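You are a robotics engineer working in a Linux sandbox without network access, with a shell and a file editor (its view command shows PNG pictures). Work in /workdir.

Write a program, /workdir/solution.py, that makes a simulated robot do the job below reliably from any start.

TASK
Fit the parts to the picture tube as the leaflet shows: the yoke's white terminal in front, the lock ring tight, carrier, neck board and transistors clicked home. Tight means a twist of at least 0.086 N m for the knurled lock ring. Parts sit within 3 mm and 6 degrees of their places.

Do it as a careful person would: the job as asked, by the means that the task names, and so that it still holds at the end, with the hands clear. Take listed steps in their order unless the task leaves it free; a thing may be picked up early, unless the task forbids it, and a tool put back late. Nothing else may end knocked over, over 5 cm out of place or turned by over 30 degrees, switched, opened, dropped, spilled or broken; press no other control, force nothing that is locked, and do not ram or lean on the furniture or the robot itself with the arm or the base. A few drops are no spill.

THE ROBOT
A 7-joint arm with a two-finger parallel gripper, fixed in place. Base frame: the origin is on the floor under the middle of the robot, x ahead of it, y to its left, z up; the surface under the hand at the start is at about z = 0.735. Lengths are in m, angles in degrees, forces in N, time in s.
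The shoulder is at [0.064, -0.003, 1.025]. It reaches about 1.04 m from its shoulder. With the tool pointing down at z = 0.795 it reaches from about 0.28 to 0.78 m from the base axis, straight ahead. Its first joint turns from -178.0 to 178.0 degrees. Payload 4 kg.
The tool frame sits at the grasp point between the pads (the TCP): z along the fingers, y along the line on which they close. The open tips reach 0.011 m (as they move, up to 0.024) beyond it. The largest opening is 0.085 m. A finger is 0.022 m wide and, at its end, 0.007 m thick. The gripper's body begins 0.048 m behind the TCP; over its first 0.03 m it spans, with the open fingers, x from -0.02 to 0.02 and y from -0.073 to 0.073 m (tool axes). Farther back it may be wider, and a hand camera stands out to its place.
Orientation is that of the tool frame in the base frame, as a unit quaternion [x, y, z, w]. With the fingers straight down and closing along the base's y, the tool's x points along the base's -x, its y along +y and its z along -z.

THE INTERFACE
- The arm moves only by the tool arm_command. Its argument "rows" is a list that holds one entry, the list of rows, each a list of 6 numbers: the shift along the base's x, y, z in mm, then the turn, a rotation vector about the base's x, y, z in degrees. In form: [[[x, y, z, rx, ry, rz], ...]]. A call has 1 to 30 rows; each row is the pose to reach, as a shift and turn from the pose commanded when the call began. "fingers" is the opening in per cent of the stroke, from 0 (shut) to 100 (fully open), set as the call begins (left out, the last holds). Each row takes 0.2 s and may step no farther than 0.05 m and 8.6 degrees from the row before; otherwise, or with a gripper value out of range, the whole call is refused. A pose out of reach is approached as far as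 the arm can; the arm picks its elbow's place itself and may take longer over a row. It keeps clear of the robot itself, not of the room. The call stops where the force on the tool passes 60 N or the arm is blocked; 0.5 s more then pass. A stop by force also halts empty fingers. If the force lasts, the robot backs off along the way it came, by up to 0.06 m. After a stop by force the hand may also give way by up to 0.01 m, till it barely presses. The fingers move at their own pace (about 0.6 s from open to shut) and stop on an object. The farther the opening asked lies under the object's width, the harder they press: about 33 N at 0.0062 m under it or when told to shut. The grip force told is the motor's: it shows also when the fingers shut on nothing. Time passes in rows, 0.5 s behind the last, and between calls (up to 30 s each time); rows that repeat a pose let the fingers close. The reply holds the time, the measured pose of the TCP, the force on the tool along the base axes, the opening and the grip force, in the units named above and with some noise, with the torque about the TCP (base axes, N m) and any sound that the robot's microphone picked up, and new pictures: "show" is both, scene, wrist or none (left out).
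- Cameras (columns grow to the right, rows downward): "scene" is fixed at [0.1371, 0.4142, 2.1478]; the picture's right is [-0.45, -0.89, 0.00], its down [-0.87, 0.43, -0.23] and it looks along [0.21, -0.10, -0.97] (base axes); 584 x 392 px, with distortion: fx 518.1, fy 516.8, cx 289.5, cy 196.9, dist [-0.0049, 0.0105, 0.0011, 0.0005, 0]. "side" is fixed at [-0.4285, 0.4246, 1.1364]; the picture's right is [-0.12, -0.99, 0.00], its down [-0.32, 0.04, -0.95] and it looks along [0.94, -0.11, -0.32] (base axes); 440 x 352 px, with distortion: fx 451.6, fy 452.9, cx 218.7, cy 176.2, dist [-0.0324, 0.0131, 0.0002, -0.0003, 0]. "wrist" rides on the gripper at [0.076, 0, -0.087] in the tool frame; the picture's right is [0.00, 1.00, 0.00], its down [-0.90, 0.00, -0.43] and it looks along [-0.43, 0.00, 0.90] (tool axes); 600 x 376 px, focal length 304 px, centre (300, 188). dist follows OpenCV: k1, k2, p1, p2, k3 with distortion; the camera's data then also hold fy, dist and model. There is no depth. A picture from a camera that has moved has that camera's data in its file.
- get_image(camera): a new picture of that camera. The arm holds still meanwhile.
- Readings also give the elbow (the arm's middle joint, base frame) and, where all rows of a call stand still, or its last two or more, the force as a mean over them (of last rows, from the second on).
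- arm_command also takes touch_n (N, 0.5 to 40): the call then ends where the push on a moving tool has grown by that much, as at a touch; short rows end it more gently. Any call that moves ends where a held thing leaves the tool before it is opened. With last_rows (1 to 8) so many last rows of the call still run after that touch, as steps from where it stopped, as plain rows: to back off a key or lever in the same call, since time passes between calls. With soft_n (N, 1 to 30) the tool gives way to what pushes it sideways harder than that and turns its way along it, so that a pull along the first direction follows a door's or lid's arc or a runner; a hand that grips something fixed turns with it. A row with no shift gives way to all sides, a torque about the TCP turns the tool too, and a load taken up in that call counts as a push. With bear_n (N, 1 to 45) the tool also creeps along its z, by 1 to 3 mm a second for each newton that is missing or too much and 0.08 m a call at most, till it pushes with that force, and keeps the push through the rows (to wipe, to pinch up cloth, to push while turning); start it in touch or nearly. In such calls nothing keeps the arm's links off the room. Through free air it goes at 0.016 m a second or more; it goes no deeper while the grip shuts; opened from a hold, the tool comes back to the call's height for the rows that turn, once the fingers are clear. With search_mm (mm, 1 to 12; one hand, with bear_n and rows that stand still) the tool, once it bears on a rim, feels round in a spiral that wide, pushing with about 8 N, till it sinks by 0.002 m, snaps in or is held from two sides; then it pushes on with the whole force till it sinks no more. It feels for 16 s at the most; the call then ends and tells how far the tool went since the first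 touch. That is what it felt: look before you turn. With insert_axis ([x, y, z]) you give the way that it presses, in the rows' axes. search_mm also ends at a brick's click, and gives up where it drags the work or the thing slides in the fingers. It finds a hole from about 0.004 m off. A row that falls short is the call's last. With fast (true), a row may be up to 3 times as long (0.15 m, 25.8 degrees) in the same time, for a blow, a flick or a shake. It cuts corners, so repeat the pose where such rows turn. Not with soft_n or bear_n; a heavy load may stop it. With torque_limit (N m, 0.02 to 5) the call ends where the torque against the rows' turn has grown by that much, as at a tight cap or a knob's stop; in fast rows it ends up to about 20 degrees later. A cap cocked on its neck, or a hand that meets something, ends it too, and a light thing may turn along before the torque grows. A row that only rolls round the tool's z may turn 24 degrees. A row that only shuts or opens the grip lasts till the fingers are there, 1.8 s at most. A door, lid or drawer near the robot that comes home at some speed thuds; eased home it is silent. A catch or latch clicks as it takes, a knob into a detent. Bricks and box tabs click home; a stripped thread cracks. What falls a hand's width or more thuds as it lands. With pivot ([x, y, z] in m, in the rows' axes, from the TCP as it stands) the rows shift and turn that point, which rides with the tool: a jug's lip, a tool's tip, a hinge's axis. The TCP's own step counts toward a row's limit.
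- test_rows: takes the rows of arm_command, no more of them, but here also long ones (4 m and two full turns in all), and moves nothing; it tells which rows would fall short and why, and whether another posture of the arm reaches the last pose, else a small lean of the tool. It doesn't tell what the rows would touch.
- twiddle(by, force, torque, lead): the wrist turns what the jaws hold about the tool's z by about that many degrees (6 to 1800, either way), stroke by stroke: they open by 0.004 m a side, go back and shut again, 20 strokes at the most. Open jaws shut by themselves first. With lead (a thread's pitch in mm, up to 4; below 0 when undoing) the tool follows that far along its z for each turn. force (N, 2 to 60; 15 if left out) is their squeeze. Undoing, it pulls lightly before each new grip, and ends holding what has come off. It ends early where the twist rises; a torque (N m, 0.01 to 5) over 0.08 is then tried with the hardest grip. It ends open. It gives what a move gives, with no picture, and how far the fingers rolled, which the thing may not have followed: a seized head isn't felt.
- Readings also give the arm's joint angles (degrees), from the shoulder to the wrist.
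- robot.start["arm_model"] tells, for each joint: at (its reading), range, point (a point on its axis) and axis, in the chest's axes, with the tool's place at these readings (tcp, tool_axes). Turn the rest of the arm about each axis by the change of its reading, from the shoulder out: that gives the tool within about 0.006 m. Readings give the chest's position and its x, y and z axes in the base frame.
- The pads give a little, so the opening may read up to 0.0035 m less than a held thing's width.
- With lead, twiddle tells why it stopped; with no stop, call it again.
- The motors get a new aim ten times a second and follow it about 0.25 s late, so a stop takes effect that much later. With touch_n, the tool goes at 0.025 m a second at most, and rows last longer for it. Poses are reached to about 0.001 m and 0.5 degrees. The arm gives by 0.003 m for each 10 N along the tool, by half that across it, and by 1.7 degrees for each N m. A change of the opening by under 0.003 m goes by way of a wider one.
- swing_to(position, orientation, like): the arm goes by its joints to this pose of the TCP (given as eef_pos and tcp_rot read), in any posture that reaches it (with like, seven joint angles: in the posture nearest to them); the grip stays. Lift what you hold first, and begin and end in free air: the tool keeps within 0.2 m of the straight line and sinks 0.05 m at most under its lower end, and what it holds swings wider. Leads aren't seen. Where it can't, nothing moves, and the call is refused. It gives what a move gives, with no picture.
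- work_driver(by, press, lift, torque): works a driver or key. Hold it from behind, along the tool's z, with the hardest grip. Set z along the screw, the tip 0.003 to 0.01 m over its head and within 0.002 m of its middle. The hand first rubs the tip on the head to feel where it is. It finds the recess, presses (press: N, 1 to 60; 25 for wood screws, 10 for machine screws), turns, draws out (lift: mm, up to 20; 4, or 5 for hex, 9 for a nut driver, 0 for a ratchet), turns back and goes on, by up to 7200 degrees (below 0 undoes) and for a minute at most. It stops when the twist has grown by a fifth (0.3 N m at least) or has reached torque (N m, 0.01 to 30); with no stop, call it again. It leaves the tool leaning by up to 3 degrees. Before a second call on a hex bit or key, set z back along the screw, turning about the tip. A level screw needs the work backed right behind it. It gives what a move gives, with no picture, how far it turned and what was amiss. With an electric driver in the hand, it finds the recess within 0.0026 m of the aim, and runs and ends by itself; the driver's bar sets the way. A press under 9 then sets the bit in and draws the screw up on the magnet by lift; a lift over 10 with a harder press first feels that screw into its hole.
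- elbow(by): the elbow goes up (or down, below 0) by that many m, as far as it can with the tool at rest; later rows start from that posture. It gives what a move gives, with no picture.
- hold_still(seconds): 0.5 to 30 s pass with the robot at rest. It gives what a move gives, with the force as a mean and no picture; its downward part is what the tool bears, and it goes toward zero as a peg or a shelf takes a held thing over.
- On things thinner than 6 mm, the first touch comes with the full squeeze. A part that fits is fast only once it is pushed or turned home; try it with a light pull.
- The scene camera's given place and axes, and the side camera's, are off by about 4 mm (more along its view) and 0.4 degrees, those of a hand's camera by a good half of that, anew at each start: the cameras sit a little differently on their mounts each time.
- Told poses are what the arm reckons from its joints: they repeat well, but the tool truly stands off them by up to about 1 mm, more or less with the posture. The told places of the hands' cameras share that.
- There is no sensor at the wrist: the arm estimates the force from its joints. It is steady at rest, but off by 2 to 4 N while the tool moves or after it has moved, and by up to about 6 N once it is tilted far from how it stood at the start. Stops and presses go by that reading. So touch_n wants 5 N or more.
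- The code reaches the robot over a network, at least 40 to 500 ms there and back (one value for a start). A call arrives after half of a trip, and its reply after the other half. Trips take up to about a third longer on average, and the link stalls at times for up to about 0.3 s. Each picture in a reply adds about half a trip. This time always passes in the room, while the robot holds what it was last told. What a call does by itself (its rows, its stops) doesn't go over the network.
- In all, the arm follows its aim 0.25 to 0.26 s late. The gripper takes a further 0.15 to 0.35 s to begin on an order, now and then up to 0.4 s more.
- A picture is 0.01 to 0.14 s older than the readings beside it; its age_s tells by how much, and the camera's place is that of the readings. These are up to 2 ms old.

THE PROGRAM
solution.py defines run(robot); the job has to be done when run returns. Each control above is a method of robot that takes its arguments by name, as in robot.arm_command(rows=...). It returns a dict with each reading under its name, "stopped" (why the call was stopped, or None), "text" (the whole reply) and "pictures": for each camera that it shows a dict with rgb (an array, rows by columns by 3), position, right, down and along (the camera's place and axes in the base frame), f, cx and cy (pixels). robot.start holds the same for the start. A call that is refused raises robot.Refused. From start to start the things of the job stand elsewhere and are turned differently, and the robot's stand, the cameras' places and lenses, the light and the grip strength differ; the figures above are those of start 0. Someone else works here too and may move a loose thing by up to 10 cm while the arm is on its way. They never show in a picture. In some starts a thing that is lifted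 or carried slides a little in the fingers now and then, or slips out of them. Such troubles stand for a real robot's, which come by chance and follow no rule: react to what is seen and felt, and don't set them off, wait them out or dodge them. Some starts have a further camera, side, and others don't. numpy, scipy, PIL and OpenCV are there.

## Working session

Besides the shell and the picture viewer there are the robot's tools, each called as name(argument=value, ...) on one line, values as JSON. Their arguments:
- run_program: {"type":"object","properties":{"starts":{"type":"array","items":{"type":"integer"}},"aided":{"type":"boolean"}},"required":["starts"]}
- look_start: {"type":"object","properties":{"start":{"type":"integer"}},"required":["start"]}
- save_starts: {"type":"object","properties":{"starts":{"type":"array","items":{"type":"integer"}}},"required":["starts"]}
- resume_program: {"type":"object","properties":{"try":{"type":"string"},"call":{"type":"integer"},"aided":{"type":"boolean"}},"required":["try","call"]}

Start 0 reads:
t: 0.0
eef_pos: [0.3313, 0.3189, 1.0428]
tcp_rot: [0.0, 1.0, 0.0, 0.0]
ft_force: [0.0, 0.0, 0.0]
ft_torque: [0.0, 0.0, 0.0]
width: 0.0853
finger_force: 0.0
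joint angles: [49.5, 15.7, 0.1, 88.6, 0.0, 75.7, 130.7]
elbow: [0.138, 0.0831, 1.4299]
chest position: [0.0, -0.0001, 1.0249]
chest axes: [[1.0, 0.0, 0.0], [0.0, 1.0, 0.0], [0.0, 0.0, 1.0]]
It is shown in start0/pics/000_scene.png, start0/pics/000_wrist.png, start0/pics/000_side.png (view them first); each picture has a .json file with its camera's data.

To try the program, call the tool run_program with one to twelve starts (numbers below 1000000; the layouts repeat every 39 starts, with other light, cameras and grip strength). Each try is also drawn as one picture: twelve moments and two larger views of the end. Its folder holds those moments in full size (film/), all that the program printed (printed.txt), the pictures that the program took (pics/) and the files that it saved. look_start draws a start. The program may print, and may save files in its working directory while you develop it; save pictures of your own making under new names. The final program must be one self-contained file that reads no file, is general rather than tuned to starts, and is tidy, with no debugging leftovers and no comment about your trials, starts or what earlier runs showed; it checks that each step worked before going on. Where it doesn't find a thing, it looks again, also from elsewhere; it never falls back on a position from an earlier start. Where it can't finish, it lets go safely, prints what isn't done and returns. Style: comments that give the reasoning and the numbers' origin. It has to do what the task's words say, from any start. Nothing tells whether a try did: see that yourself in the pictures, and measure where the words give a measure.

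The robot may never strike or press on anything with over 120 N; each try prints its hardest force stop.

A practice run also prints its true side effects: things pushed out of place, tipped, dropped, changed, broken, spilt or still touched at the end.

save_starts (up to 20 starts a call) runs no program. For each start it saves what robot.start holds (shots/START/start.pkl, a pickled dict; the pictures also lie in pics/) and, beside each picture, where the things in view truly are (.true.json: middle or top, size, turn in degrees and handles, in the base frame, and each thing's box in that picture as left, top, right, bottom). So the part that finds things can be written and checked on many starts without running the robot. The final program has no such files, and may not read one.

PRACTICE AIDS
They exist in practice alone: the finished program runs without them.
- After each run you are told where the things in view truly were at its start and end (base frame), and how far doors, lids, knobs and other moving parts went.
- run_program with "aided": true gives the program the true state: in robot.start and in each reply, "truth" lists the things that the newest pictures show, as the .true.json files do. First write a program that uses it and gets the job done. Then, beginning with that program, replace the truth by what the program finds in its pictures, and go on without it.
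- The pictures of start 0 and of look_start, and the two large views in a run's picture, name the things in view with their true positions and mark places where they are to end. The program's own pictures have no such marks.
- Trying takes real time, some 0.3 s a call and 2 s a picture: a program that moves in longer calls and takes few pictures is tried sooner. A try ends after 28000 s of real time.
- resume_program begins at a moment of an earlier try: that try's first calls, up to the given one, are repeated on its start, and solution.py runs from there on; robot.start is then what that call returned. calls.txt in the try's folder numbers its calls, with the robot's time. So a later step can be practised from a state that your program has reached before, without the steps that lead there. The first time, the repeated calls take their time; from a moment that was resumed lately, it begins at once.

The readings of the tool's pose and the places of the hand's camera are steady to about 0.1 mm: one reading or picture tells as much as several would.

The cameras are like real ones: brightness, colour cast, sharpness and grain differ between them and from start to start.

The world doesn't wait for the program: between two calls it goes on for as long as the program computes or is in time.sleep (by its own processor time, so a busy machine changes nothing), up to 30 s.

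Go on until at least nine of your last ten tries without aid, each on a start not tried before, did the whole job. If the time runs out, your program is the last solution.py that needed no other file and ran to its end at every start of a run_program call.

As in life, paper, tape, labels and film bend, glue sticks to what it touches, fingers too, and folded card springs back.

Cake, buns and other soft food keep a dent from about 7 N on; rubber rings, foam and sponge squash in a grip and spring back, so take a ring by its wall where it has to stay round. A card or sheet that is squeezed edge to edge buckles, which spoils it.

```bash
cd /workdir; ls -laR . | head -60; cat start0/pics/*.json; nproc; free -g; python3 -c "import cv2, scipy, numpy; print(cv2.__version__, scipy.__version__, numpy.__version__)"
```

```text
.:
total 16
drwxr-xr-x  4 agent agent 4096 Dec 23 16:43 .
drwxr-xr-x 22 root  root  4096 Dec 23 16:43 ..
drwxr-xr-x  2 agent agent 4096 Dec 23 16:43 pics
drwxr-xr-x  3 agent agent 4096 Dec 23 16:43 start0

./pics:
total 8
drwxr-xr-x 2 agent agent 4096 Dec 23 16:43 .
drwxr-xr-x 4 agent agent 4096 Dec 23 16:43 ..

./start0:
total 12
drwxr-xr-x 3 agent agent 4096 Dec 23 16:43 .
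drwxr-xr-x 4 agent agent 4096 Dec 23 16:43 ..
drwxr-xr-x 2 agent agent 4096 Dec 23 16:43 pics

./start0/pics:
total 960
drwxr-xr-x 2 agent agent   4096 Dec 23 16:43 .
drwxr-xr-x 3 agent agent   4096 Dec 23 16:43 ..
-rw-r--r-- 1 agent agent    277 Jan  1  1970 000_scene.json
-rw-r--r-- 1 agent agent 329222 Jan  1  1970 000_scene.png
-rw-r--r-- 1 agent agent    278 Jan  1  1970 000_side.json
-rw-r--r-- 1 agent agent 226645 Jan  1  1970 000_side.png
-rw-r--r-- 1 agent agent    195 Jan  1  1970 000_wrist.json
-rw-r--r-- 1 agent agent 400701 Jan  1  1970 000_wrist.png
{"position": [0.1371, 0.4142, 2.1478], "right": [-0.4473, -0.8944, 0.0], "down": [-0.8695, 0.4348, -0.2343], "along": [0.2095, -0.1048, -0.9722], "f": 518.1, "cx": 289.5, "cy": 196.9, "fy": 516.8, "dist": [-0.0049, 0.0105, 0.0011, 0.0005, 0], "model": "radial", "age_s": 0.042}{"position": [-0.4285, 0.4246, 1.1364], "right": [-0.1181, -0.993, 0.0], "down": [-0.3215, 0.0382, -0.9461], "along": [0.9395, -0.1117, -0.3238], "f": 451.6, "cx": 218.7, "cy": 176.2, "fy": 452.9, "dist": [-0.0324, 0.0131, 0.0002, -0.0003, 0], "model": "radial", "age_s": 0.014}{"position": [0.2571, 0.3185, 1.1282], "right": [-0.001, 1.0, 0.0024], "down": [0.9022, -0.0001, 0.4314], "along": [0.4314, 0.0025, -0.9022], "f": 304.3, "cx": 300.0, "cy": 188.0, "age_s": 0.043}2
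               total        used        free      shared  buff/cache   available
Mem:               3           0           3           0           0           3
Swap:              0           0           0
4.12.0 1.16.1 2.3.5
```

View /workdir/start0/pics/000_scene.png

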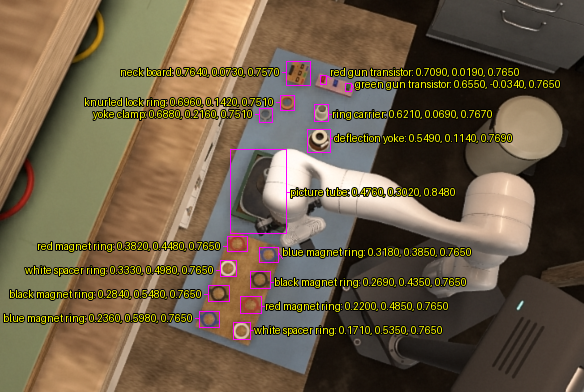

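View /workdir/start0/pics/000_wrist.png

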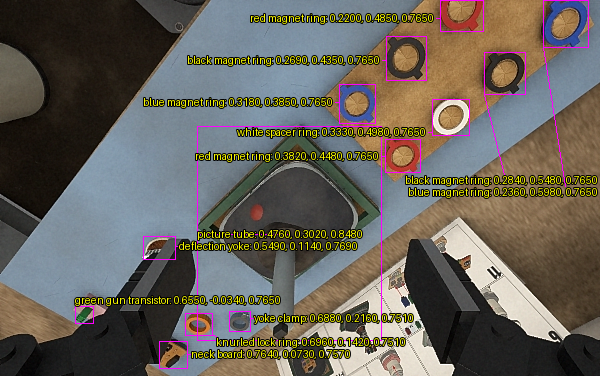

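View /workdir/start0/pics/000_side.png

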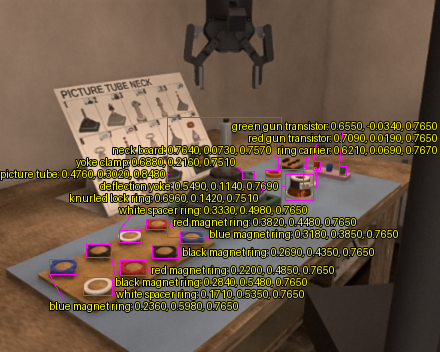

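save_starts(starts=[0,1,2,3,4,5,6,7,8,9,10,11,12,13,14,15,16,17,18,19])

```text
shots/0: start.pkl, pics/000_scene.true.json, pics/000_wrist.true.json, pics/000_side.true.json
shots/1: start.pkl, pics/000_scene.true.json, pics/000_wrist.true.json, pics/000_side.true.json
shots/2: start.pkl, pics/000_scene.true.json, pics/000_wrist.true.json, pics/000_side.true.json
shots/3: start.pkl, pics/000_scene.true.json, pics/000_wrist.true.json, pics/000_side.true.json
shots/4: start.pkl, pics/000_scene.true.json, pics/000_wrist.true.json, pics/000_side.true.json
shots/5: start.pkl, pics/000_scene.true.json, pics/000_wrist.true.json, pics/000_side.true.json
shots/6: start.pkl, pics/000_scene.true.json, pics/000_wrist.true.json, pics/000_side.true.json
shots/7: start.pkl, pics/000_scene.true.json, pics/000_wrist.true.json, pics/000_side.true.json
shots/8: start.pkl, pics/000_scene.true.json, pics/000_wrist.true.json, pics/000_side.true.json
shots/9: start.pkl, pics/000_scene.true.json, pics/000_wrist.true.json, pics/000_side.true.json
shots/10: start.pkl, pics/000_scene.true.json, pics/000_wrist.true.json, pics/000_side.true.json
shots/11: start.pkl, pics/000_scene.true.json, pics/000_wrist.true.json, pics/000_side.true.json
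shots/12: start.pkl, pics/000_scene.true.json, pics/000_wrist.true.json, pics/000_side.true.json
shots/13: start.pkl, pics/000_scene.true.json, pics/000_wrist.true.json, pics/000_side.true.json
shots/14: start.pkl, pics/000_scene.true.json, pics/000_wrist.true.json, pics/000_side.true.json
shots/15: start.pkl, pics/000_scene.true.json, pics/000_wrist.true.json, pics/000_side.true.json
shots/16: start.pkl, pics/000_scene.true.json, pics/000_wrist.true.json, pics/000_side.true.json
shots/17: start.pkl, pics/000_scene.true.json, pics/000_wrist.true.json, pics/000_side.true.json
shots/18: start.pkl, pics/000_scene.true.json, pics/000_wrist.true.json, pics/000_side.true.json
shots/19: start.pkl, pics/000_scene.true.json, pics/000_wrist.true.json, pics/000_side.true.json
```

```bash
cd /workdir; ls -R shots/0; cat shots/0/pics/000_scene.true.json; echo; python3 -c "
import pickle
s=pickle.load(open('shots/0/start.pkl','rb'))
for k,v in s.items():
    if k=='pictures':
        for c,p in v.items(): print(c,{a:(b if a!='rgb' else b.shape) for a,b in p.items()})
    else: print(k,v)
"
```

```text
shots/0:
pics
start.pkl

shots/0/pics:
000_scene.json
000_scene.png
000_scene.true.json
000_side.json
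000_side.png
000_side.true.json
000_wrist.json
000_wrist.png
000_wrist.true.json
{"time_s": 0.0, "things": [{"name": "picture tube", "centre": [0.476, 0.302, 0.848], "size": [0.2, 0.166, 0.205], "yaw": -46.0, "tilt": 0, "foot_top_z": [0.746, 0.951], "box": [230, 149, 286, 233]}, {"name": "deflection yoke", "centre": [0.549, 0.114, 0.769], "size": [0.064, 0.061, 0.046], "yaw": -81.0, "tilt": 0, "foot_top_z": [0.746, 0.792], "box": [307, 129, 330, 152]}, {"name": "yoke clamp", "centre": [0.688, 0.216, 0.751], "size": [0.042, 0.032, 0.01], "yaw": 152.0, "tilt": 0, "foot_top_z": [0.746, 0.756], "box": [259, 108, 272, 122]}, {"name": "black magnet ring", "centre": [0.284, 0.548, 0.765], "size": [0.042, 0.055, 0.003], "yaw": -46.0, "tilt": 0, "foot_top_z": [0.764, 0.767], "box": [208, 285, 229, 301]}, {"name": "black magnet ring", "centre": [0.269, 0.435, 0.765], "size": [0.042, 0.055, 0.003], "yaw": -46.0, "tilt": 0, "foot_top_z": [0.764, 0.767], "box": [250, 271, 270, 288]}, {"name": "white spacer ring", "centre": [0.171, 0.535, 0.765], "size": [0.042, 0.04, 0.003], "yaw": -46.0, "tilt": 0, "foot_top_z": [0.764, 0.767], "box": [233, 322, 250, 339]}, {"name": "red magnet ring", "centre": [0.382, 0.448, 0.765], "size": [0.042, 0.055, 0.003], "yaw": -46.0, "tilt": 0, "foot_top_z": [0.764, 0.767], "box": [227, 236, 247, 251]}, {"name": "red magnet ring", "centre": [0.22, 0.485, 0.765], "size": [0.042, 0.055, 0.003], "yaw": -46.0, "tilt": 0, "foot_top_z": [0.764, 0.767], "box": [240, 296, 261, 313]}, {"name": "white spacer ring", "centre": [0.333, 0.498, 0.765], "size": [0.042, 0.04, 0.003], "yaw": -46.0, "tilt": 0, "foot_top_z": [0.764, 0.767], "box": [220, 260, 236, 276]}, {"name": "blue magnet ring", "centre": [0.318, 0.385, 0.765], "size": [0.042, 0.055, 0.003], "yaw": -46.0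, "tilt": 0, "foot_top_z": [0.764, 0.767], "box": [259, 247, 278, 262]}, {"name": "blue magnet ring", "centre": [0.236, 0.598, 0.765], "size": [0.042, 0.055, 0.003], "yaw": -46.0, "tilt": 0, "foot_top_z": [0.764, 0.767], "box": [199, 311, 219, 327]}, {"name": "ring carrier", "centre": [0.621, 0.069, 0.767], "size": [0.042, 0.04, 0.042], "yaw": -46.0, "tilt": 0, "foot_top_z": [0.746, 0.788], "box": [314, 104, 328, 121]}, {"name": "knurled lock ring", "centre": [0.696, 0.142, 0.751], "size": [0.042, 0.04, 0.01], "yaw": -46.0, "tilt": 0, "foot_top_z": [0.746, 0.756], "box": [280, 95, 294, 110]}, {"name": "neck board", "centre": [0.764, 0.073, 0.757], "size": [0.066, 0.052, 0.021], "yaw": -46.0, "tilt": 0, "foot_top_z": [0.746, 0.767], "box": [286, 61, 310, 85]}, {"name": "red gun transistor", "centre": [0.709, 0.019, 0.765], "size": [0.014, 0.012, 0.026], "yaw": -46.0, "tilt": 0, "foot_top_z": [0.752, 0.778], "box": [320, 75, 326, 84]}, {"name": "green gun transistor", "centre": [0.655, -0.034, 0.765], "size": [0.014, 0.012, 0.026], "yaw": -46.0, "tilt": 0, "foot_top_z": [0.752, 0.778], "box": [345, 83, 351, 91]}]}
stopped None
text t: 0.0
eef_pos: [0.3313, 0.3189, 1.0428]
tcp_rot: [0.0, 1.0, 0.0, 0.0]
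ft_force: [0.0, 0.0, 0.0]
ft_torque: [0.0, 0.0, 0.0]
width: 0.0853
finger_force: 0.0
joint angles: [49.5, 15.7, 0.1, 88.6, 0.0, 75.7, 130.7]
elbow: [0.138, 0.0831, 1.4299]
chest position: [0.0, -0.0001, 1.0249]
chest axes: [[1.0, 0.0, 0.0], [0.0, 1.0, 0.0], [0.0, 0.0, 1.0]]
t 0.0
eef_pos [0.3313, 0.3189, 1.0428]
tcp_rot [0.0, 1.0, 0.0, 0.0]
ft_force [0.0, 0.0, 0.0]
ft_torque [0.0, 0.0, 0.0]
width 0.0853
finger_force 0.0
joint angles [49.5, 15.7, 0.1, 88.6, 0.0, 75.7, 130.7]
elbow [0.138, 0.0831, 1.4299]
chest position [0.0, -0.0001, 1.0249]
chest axes [[1.0, 0.0, 0.0], [0.0, 1.0, 0.0], [0.0, 0.0, 1.0]]
scene {'position': array([0.1371, 0.4142, 2.1478]), 'right': array([-0.4473, -0.8944,  0.    ]), 'down': array([-0.8695,  0.4348, -0.2343]), 'along': array([ 0.2095, -0.1048, -0.9722]), 'f': 518.1, 'cx': 289.5, 'cy': 196.9, 'fy': 516.8, 'dist': array([-0.0049,  0.0105,  0.0011,  0.0005,  0.    ]), 'model': 'radial', 'age_s': 0.042, 'rgb': (392, 584, 3)}
wrist {'position': array([0.2571, 0.3185, 1.1282]), 'right': array([-0.001 ,  1.    ,  0.0024]), 'down': array([ 9.022e-01, -1.000e-04,  4.314e-01]), 'along': array([ 0.4314,  0.0025, -0.9022]), 'f': 304.3, 'cx': 300.0, 'cy': 188.0, 'age_s': 0.043, 'rgb': (376, 600, 3)}
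side {'position': array([-0.4285,  0.4246,  1.1364]), 'right': array([-0.1181, -0.993 ,  0.    ]), 'down': array([-0.3215,  0.0382, -0.9461]), 'along': array([ 0.9395, -0.1117, -0.3238]), 'f': 451.6, 'cx': 218.7, 'cy': 176.2, 'fy': 452.9, 'dist': array([-0.0324,  0.0131,  0.0002, -0.0003,  0.    ]), 'model': 'radial', 'age_s': 0.014, 'rgb': (352, 440, 3)}
arm_model {'at': [49.49, 15.7, 0.13, 88.58, -0.03, 75.7, 130.65], 'range': [[-175.0, 175.0], [-126.0, 126.0], [-175.0, 175.0], [2.0, 145.0], [-175.0, 175.0], [-117.0, 117.0], [-175.0, 175.0]], 'point': [[0.06, 0.0, -0.1284], [0.0641, -0.0035, 0.0], [0.1059, 0.0357, 0.2025], [0.1381, 0.0831, 0.4051], [0.2648, 0.2405, 0.3536], [0.3315, 0.3185, 0.3275], [0.3314, 0.3187, 0.16]], 'axis': [[0.0, 0.0, 1.0], [-0.7603, 0.6495, 0.0], [-0.1758, -0.2058, -0.9627], [-0.759, 0.6511, -0.0006], [-0.6311, -0.7354, 0.2467], [-0.7589, 0.6512, -0.0001], [-0.0003, -0.0002, 1.0]], 'slides': [False, False, False, False, False, False, False], 'tcp': [0.3314, 0.3187, 0.018], 'tool_axes': [[-1.0, -0.0003, -0.0003], [-0.0003, 1.0, 0.0002], [0.0003, 0.0002, -1.0]]}
```

save_starts(starts=[20,21,22,23,24,25,26,27,28,29,30,31,32,33,34,35,36,37,38])

```text
shots/20: start.pkl, pics/000_scene.true.json, pics/000_wrist.true.json, pics/000_side.true.json
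shots/21: start.pkl, pics/000_scene.true.json, pics/000_wrist.true.json, pics/000_side.true.json
shots/22: start.pkl, pics/000_scene.true.json, pics/000_wrist.true.json, pics/000_side.true.json
shots/23: start.pkl, pics/000_scene.true.json, pics/000_wrist.true.json, pics/000_side.true.json
shots/24: start.pkl, pics/000_scene.true.json, pics/000_wrist.true.json, pics/000_side.true.json
shots/25: start.pkl, pics/000_scene.true.json, pics/000_wrist.true.json, pics/000_side.true.json
shots/26: start.pkl, pics/000_scene.true.json, pics/000_wrist.true.json, pics/000_side.true.json
shots/27: start.pkl, pics/000_scene.true.json, pics/000_wrist.true.json, pics/000_side.true.json
shots/28: start.pkl, pics/000_scene.true.json, pics/000_wrist.true.json, pics/000_side.true.json
shots/29: start.pkl, pics/000_scene.true.json, pics/000_wrist.true.json, pics/000_side.true.json
shots/30: start.pkl, pics/000_scene.true.json, pics/000_wrist.true.json, pics/000_side.true.json
shots/31: start.pkl, pics/000_scene.true.json, pics/000_wrist.true.json, pics/000_side.true.json
shots/32: start.pkl, pics/000_scene.true.json, pics/000_wrist.true.json, pics/000_side.true.json
shots/33: start.pkl, pics/000_scene.true.json, pics/000_wrist.true.json, pics/000_side.true.json
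shots/34: start.pkl, pics/000_scene.true.json, pics/000_wrist.true.json, pics/000_side.true.json
shots/35: start.pkl, pics/000_scene.true.json, pics/000_wrist.true.json, pics/000_side.true.json
shots/36: start.pkl, pics/000_scene.true.json, pics/000_wrist.true.json, pics/000_side.true.json
shots/37: start.pkl, pics/000_scene.true.json, pics/000_wrist.true.json, pics/000_side.true.json
shots/38: start.pkl, pics/000_scene.true.json, pics/000_wrist.true.json, pics/000_side.true.json
```

```bash
cd /workdir; mkdir -p tmp; cat > tools.py <<'EOF'
import numpy as np, cv2, pickle, json, glob
from PIL import Image
def sheet(ims, cols, path, scale=1, labels=None):
    ims=[cv2.resize(i,None,fx=scale,fy=scale,interpolation=cv2.INTER_CUBIC if scale>1 else cv2.INTER_AREA) if scale!=1 else i for i in ims]
    h=max(i.shape[0] for i in ims); w=max(i.shape[1] for i in ims)
    rows=(len(ims)+cols-1)//cols
    S=np.zeros((rows*h,cols*w,3),np.uint8)
    for k,i in enumerate(ims):
        if i.ndim==2: i=np.dstack([i]*3)
        i=np.ascontiguousarray(i).copy()
        if labels is not None: cv2.putText(i,str(labels[k]),(3,14),cv2.FONT_HERSHEY_SIMPLEX,0.5,(255,255,0),1,cv2.LINE_AA)
        S[k//cols*h:k//cols*h+i.shape[0],k%cols*w:k%cols*w+i.shape[1]]=i
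    Image.fromarray(S).save(path)
def start(n): return pickle.load(open(f'/workdir/shots/{n}/start.pkl','rb'))
def truth(n,cam='scene'): return json.load(open(f'/workdir/shots/{n}/pics/000_{cam}.true.json'))['things']
EOF
python3 -c "
from tools import *
for k in range(0,3):
    r=range(k*9,k*9+9)
    sheet([start(n)['pictures']['scene']['rgb'] for n in r],3,f'tmp/sc{k}.png',labels=list(r))
r=range(0,12)
sheet([start(n)['pictures']['side']['rgb'] for n in r],4,f'tmp/si0.png',labels=list(r))
sheet([start(n)['pictures']['wrist']['rgb'] for n in r],3,f'tmp/wr0.png',labels=list(r))
for n in range(39):
    s=start(n); t=truth(n)
    tb=[x for x in t if x['name']=='picture tube']
    print(n,s['eef_pos'],s['tcp_rot'],[ (x['centre'],x['yaw'],x['size']) for x in tb],len(t), list(s['pictures']), s['chest position'])
"
```

```text
0 [0.3313, 0.3189, 1.0428] [0.0, 1.0, 0.0, 0.0] [([0.476, 0.302, 0.848], -46.0, [0.2, 0.166, 0.205])] 16 ['scene', 'wrist', 'side'] [0.0, -0.0001, 1.0249]
1 [0.2827, 0.2482, 1.1146] [-0.001, 1.0, 0.0, 0.0] [([0.456, 0.322, 0.848], -45.0, [0.2, 0.166, 0.205])] 16 ['scene', 'wrist', 'side'] [0.0, 0.0001, 1.0247]
2 [0.4199, 0.1876, 1.0623] [0.0, 1.0, 0.0, 0.001] [([0.443, 0.345, 0.848], -45.0, [0.2, 0.166, 0.205])] 16 ['scene', 'wrist', 'side'] [0.0, -0.0001, 1.0248]
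3 [0.3969, 0.2318, 1.1172] [0.0, 1.0, 0.0, 0.0] [([0.455, 0.324, 0.848], -45.0, [0.2, 0.166, 0.205])] 16 ['scene', 'wrist', 'side'] [-0.0001, 0.0, 1.0247]
4 [0.2691, 0.3728, 1.0932] [0.0, 1.0, 0.0, 0.0] [([0.408, 0.45, 0.848], -45.0, [0.2, 0.166, 0.205])] 16 ['scene', 'wrist', 'side'] [-0.0001, 0.0001, 1.0249]
5 [0.3096, 0.3393, 1.0793] [0.001, 1.0, 0.0, 0.0] [([0.439, 0.419, 0.848], -45.0, [0.2, 0.166, 0.205])] 16 ['scene', 'wrist', 'side'] [0.0001, 0.0, 1.0248]
6 [0.3878, 0.2473, 1.1225] [0.0, 1.0, 0.0, 0.0] [([0.443, 0.345, 0.848], -45.0, [0.2, 0.166, 0.205])] 16 ['scene', 'wrist', 'side'] [-0.0, 0.0001, 1.0247]
7 [0.2614, 0.3783, 1.0608] [-0.001, 1.0, 0.0, 0.0] [([0.514, 0.415, 0.848], -45.0, [0.2, 0.166, 0.205])] 16 ['scene', 'wrist', 'side'] [0.0001, -0.0003, 1.0247]
8 [0.4832, 0.2489, 1.0262] [0.0, 1.0, 0.0, 0.0] [([0.507, -0.07, 0.848], -90.0, [0.2, 0.166, 0.205])] 16 ['scene', 'wrist', 'side'] [-0.0001, 0.0001, 1.0248]
9 [0.4772, -0.0465, 1.0929] [-0.001, 1.0, 0.0, 0.0] [([0.479, 0.38, 0.848], -45.0, [0.2, 0.166, 0.205])] 16 ['scene', 'wrist', 'side'] [0.0001, 0.0, 1.0248]
10 [0.458, 0.0401, 1.0619] [0.0, 1.0, 0.0, 0.0] [([0.507, -0.02, 0.848], -90.0, [0.2, 0.166, 0.205])] 16 ['scene', 'wrist', 'side'] [-0.0001, -0.0001, 1.0247]
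11 [0.4287, -0.0133, 1.0632] [-0.001, 1.0, 0.0, 0.001] [([0.465, 0.382, 0.848], -45.0, [0.2, 0.166, 0.205])] 16 ['scene', 'wrist', 'side'] [0.0001, -0.0001, 1.0249]
12 [0.4263, 0.1712, 1.0663] [-0.001, 1.0, 0.0, 0.0] [([0.443, 0.415, 0.848], -45.0, [0.2, 0.166, 0.205])] 16 ['scene', 'wrist', 'side'] [-0.0, 0.0, 1.0248]
13 [0.4402, 0.132, 1.0687] [-0.002, 1.0, 0.0, -0.001] [([0.514, 0.345, 0.848], -45.0, [0.2, 0.166, 0.205])] 16 ['scene', 'wrist', 'side'] [-0.0, 0.0, 1.0249]
14 [0.1448, 0.3472, 1.1078] [-0.001, 1.0, 0.0, 0.0] [([0.553, 0.364, 0.848], -45.0, [0.2, 0.166, 0.205])] 16 ['scene', 'wrist', 'side'] [-0.0003, -0.0, 1.0247]
15 [0.2261, 0.3001, 1.1127] [-0.001, 1.0, 0.0, 0.0] [([0.531, 0.391, 0.848], -45.0, [0.2, 0.166, 0.205])] 16 ['scene', 'wrist', 'side'] [0.0, -0.0001, 1.0248]
16 [0.4527, -0.081, 1.0643] [0.0, 1.0, 0.0, 0.0] [([0.549, 0.38, 0.848], -45.0, [0.2, 0.166, 0.205])] 16 ['scene', 'wrist', 'side'] [0.0002, 0.0001, 1.0247]
17 [0.43, 0.2932, 1.0927] [0.0, 1.0, 0.0, 0.0] [([0.524, 0.395, 0.848], -44.0, [0.2, 0.166, 0.205])] 16 ['scene', 'wrist', 'side'] [-0.0001, -0.0, 1.0248]
18 [0.4607, -0.0585, 1.0818] [0.0, 1.0, 0.0, 0.0] [([0.534, 0.382, 0.848], -45.0, [0.2, 0.166, 0.205])] 16 ['scene', 'wrist', 'side'] [0.0, -0.0001, 1.0248]
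19 [0.529, 0.0138, 1.0216] [0.0, 1.0, 0.002, -0.001] [([0.543, 0.383, 0.848], -45.0, [0.2, 0.166, 0.205])] 16 ['scene', 'wrist', 'side'] [0.0, -0.0001, 1.0247]
20 [0.1514, 0.3446, 1.12] [0.001, 1.0, 0.0, 0.0] [([0.437, 0.339, 0.848], -45.0, [0.2, 0.166, 0.205])] 16 ['scene', 'wrist', 'side'] [-0.0, 0.0, 1.0249]
21 [0.4558, 0.0603, 1.0885] [0.0, 1.0, 0.0, 0.0] [([0.514, 0.345, 0.848], -45.0, [0.2, 0.166, 0.205])] 16 ['scene', 'wrist', 'side'] [-0.0001, -0.0001, 1.0249]
22 [0.5221, 0.1483, 1.09] [-0.001, 1.0, 0.001, -0.001] [([0.479, 0.451, 0.848], -45.0, [0.2, 0.166, 0.205])] 16 ['scene', 'wrist', 'side'] [0.0002, -0.0, 1.0248]
23 [0.4111, 0.1773, 1.0137] [0.0, 1.0, 0.0, 0.0] [([0.507, -0.07, 0.848], -90.0, [0.2, 0.166, 0.205])] 16 ['scene', 'wrist', 'side'] [-0.0, -0.0, 1.0249]
24 [0.234, 0.3961, 1.0814] [0.0, 1.0, 0.0, 0.0] [([0.479, 0.309, 0.848], -45.0, [0.2, 0.166, 0.205])] 16 ['scene', 'wrist', 'side'] [0.0, 0.0, 1.0246]
25 [0.2584, 0.3554, 1.0826] [0.0, 1.0, -0.001, -0.001] [([0.408, 0.38, 0.848], -45.0, [0.2, 0.166, 0.205])] 16 ['scene', 'wrist', 'side'] [0.0, 0.0001, 1.0247]
26 [0.4306, -0.1618, 1.0547] [0.0, 1.0, 0.001, 0.001] [([0.507, -0.02, 0.848], -90.0, [0.2, 0.166, 0.205])] 16 ['scene', 'wrist', 'side'] [-0.0001, 0.0001, 1.0248]
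27 [0.3956, 0.2335, 1.1223] [0.0, 1.0, -0.001, 0.0] [([0.514, 0.415, 0.848], -45.0, [0.2, 0.166, 0.205])] 16 ['scene', 'wrist', 'side'] [-0.0, 0.0002, 1.0248]
28 [0.4594, -0.0055, 1.0595] [-0.001, 1.0, 0.0, 0.0] [([0.535, 0.388, 0.848], -45.0, [0.2, 0.166, 0.205])] 16 ['scene', 'wrist', 'side'] [0.0001, 0.0001, 1.0247]
29 [0.4179, 0.1918, 1.0299] [-0.001, 1.0, 0.0, 0.0] [([0.372, 0.415, 0.848], -45.0, [0.2, 0.166, 0.205])] 16 ['scene', 'wrist', 'side'] [-0.0001, -0.0002, 1.0248]
30 [0.4292, 0.0383, 1.0857] [-0.002, 1.0, -0.001, 0.001] [([0.526, 0.318, 0.848], -46.0, [0.2, 0.166, 0.205])] 16 ['scene', 'wrist', 'side'] [0.0001, 0.0, 1.0248]
31 [0.4364, -0.1442, 1.0935] [0.0, 1.0, 0.0, 0.0] [([0.507, -0.02, 0.848], -90.0, [0.2, 0.166, 0.205])] 16 ['scene', 'wrist', 'side'] [-0.0001, 0.0002, 1.0247]
32 [0.1608, 0.4307, 1.0189] [0.0, 1.0, 0.0, 0.0] [([0.518, 0.395, 0.848], -45.0, [0.2, 0.166, 0.205])] 16 ['scene', 'wrist', 'side'] [0.0001, 0.0002, 1.0247]
33 [0.4557, 0.0598, 1.033] [0.0, 1.0, 0.0, 0.0] [([0.5, 0.281, 0.848], -45.0, [0.2, 0.166, 0.205])] 16 ['scene', 'wrist', 'side'] [0.0001, -0.0, 1.0248]
34 [0.2088, 0.3638, 1.0138] [0.0, 1.0, 0.0, 0.0] [([0.479, 0.309, 0.848], -45.0, [0.2, 0.166, 0.205])] 16 ['scene', 'wrist', 'side'] [0.0002, -0.0001, 1.0247]
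35 [0.0258, 0.4321, 1.0904] [0.001, 1.0, 0.001, 0.0] [([0.443, 0.415, 0.848], -45.0, [0.2, 0.166, 0.205])] 16 ['scene', 'wrist', 'side'] [0.0001, 0.0002, 1.0247]
36 [0.2898, 0.3646, 1.0481] [0.001, 1.0, 0.001, 0.0] [([0.514, 0.274, 0.848], -45.0, [0.2, 0.166, 0.205])] 16 ['scene', 'wrist', 'side'] [-0.0001, 0.0001, 1.0251]
37 [0.3876, 0.2477, 1.108] [0.0, 1.0, 0.001, 0.001] [([0.479, 0.45, 0.848], -45.0, [0.2, 0.166, 0.205])] 16 ['scene', 'wrist', 'side'] [0.0001, -0.0002, 1.0247]
38 [0.2718, 0.3705, 1.0779] [0.0, 1.0, 0.0, 0.0] [([0.479, 0.38, 0.848], -45.0, [0.2, 0.166, 0.205])] 16 ['scene', 'wrist', 'side'] [0.0, 0.0, 1.0248]
```

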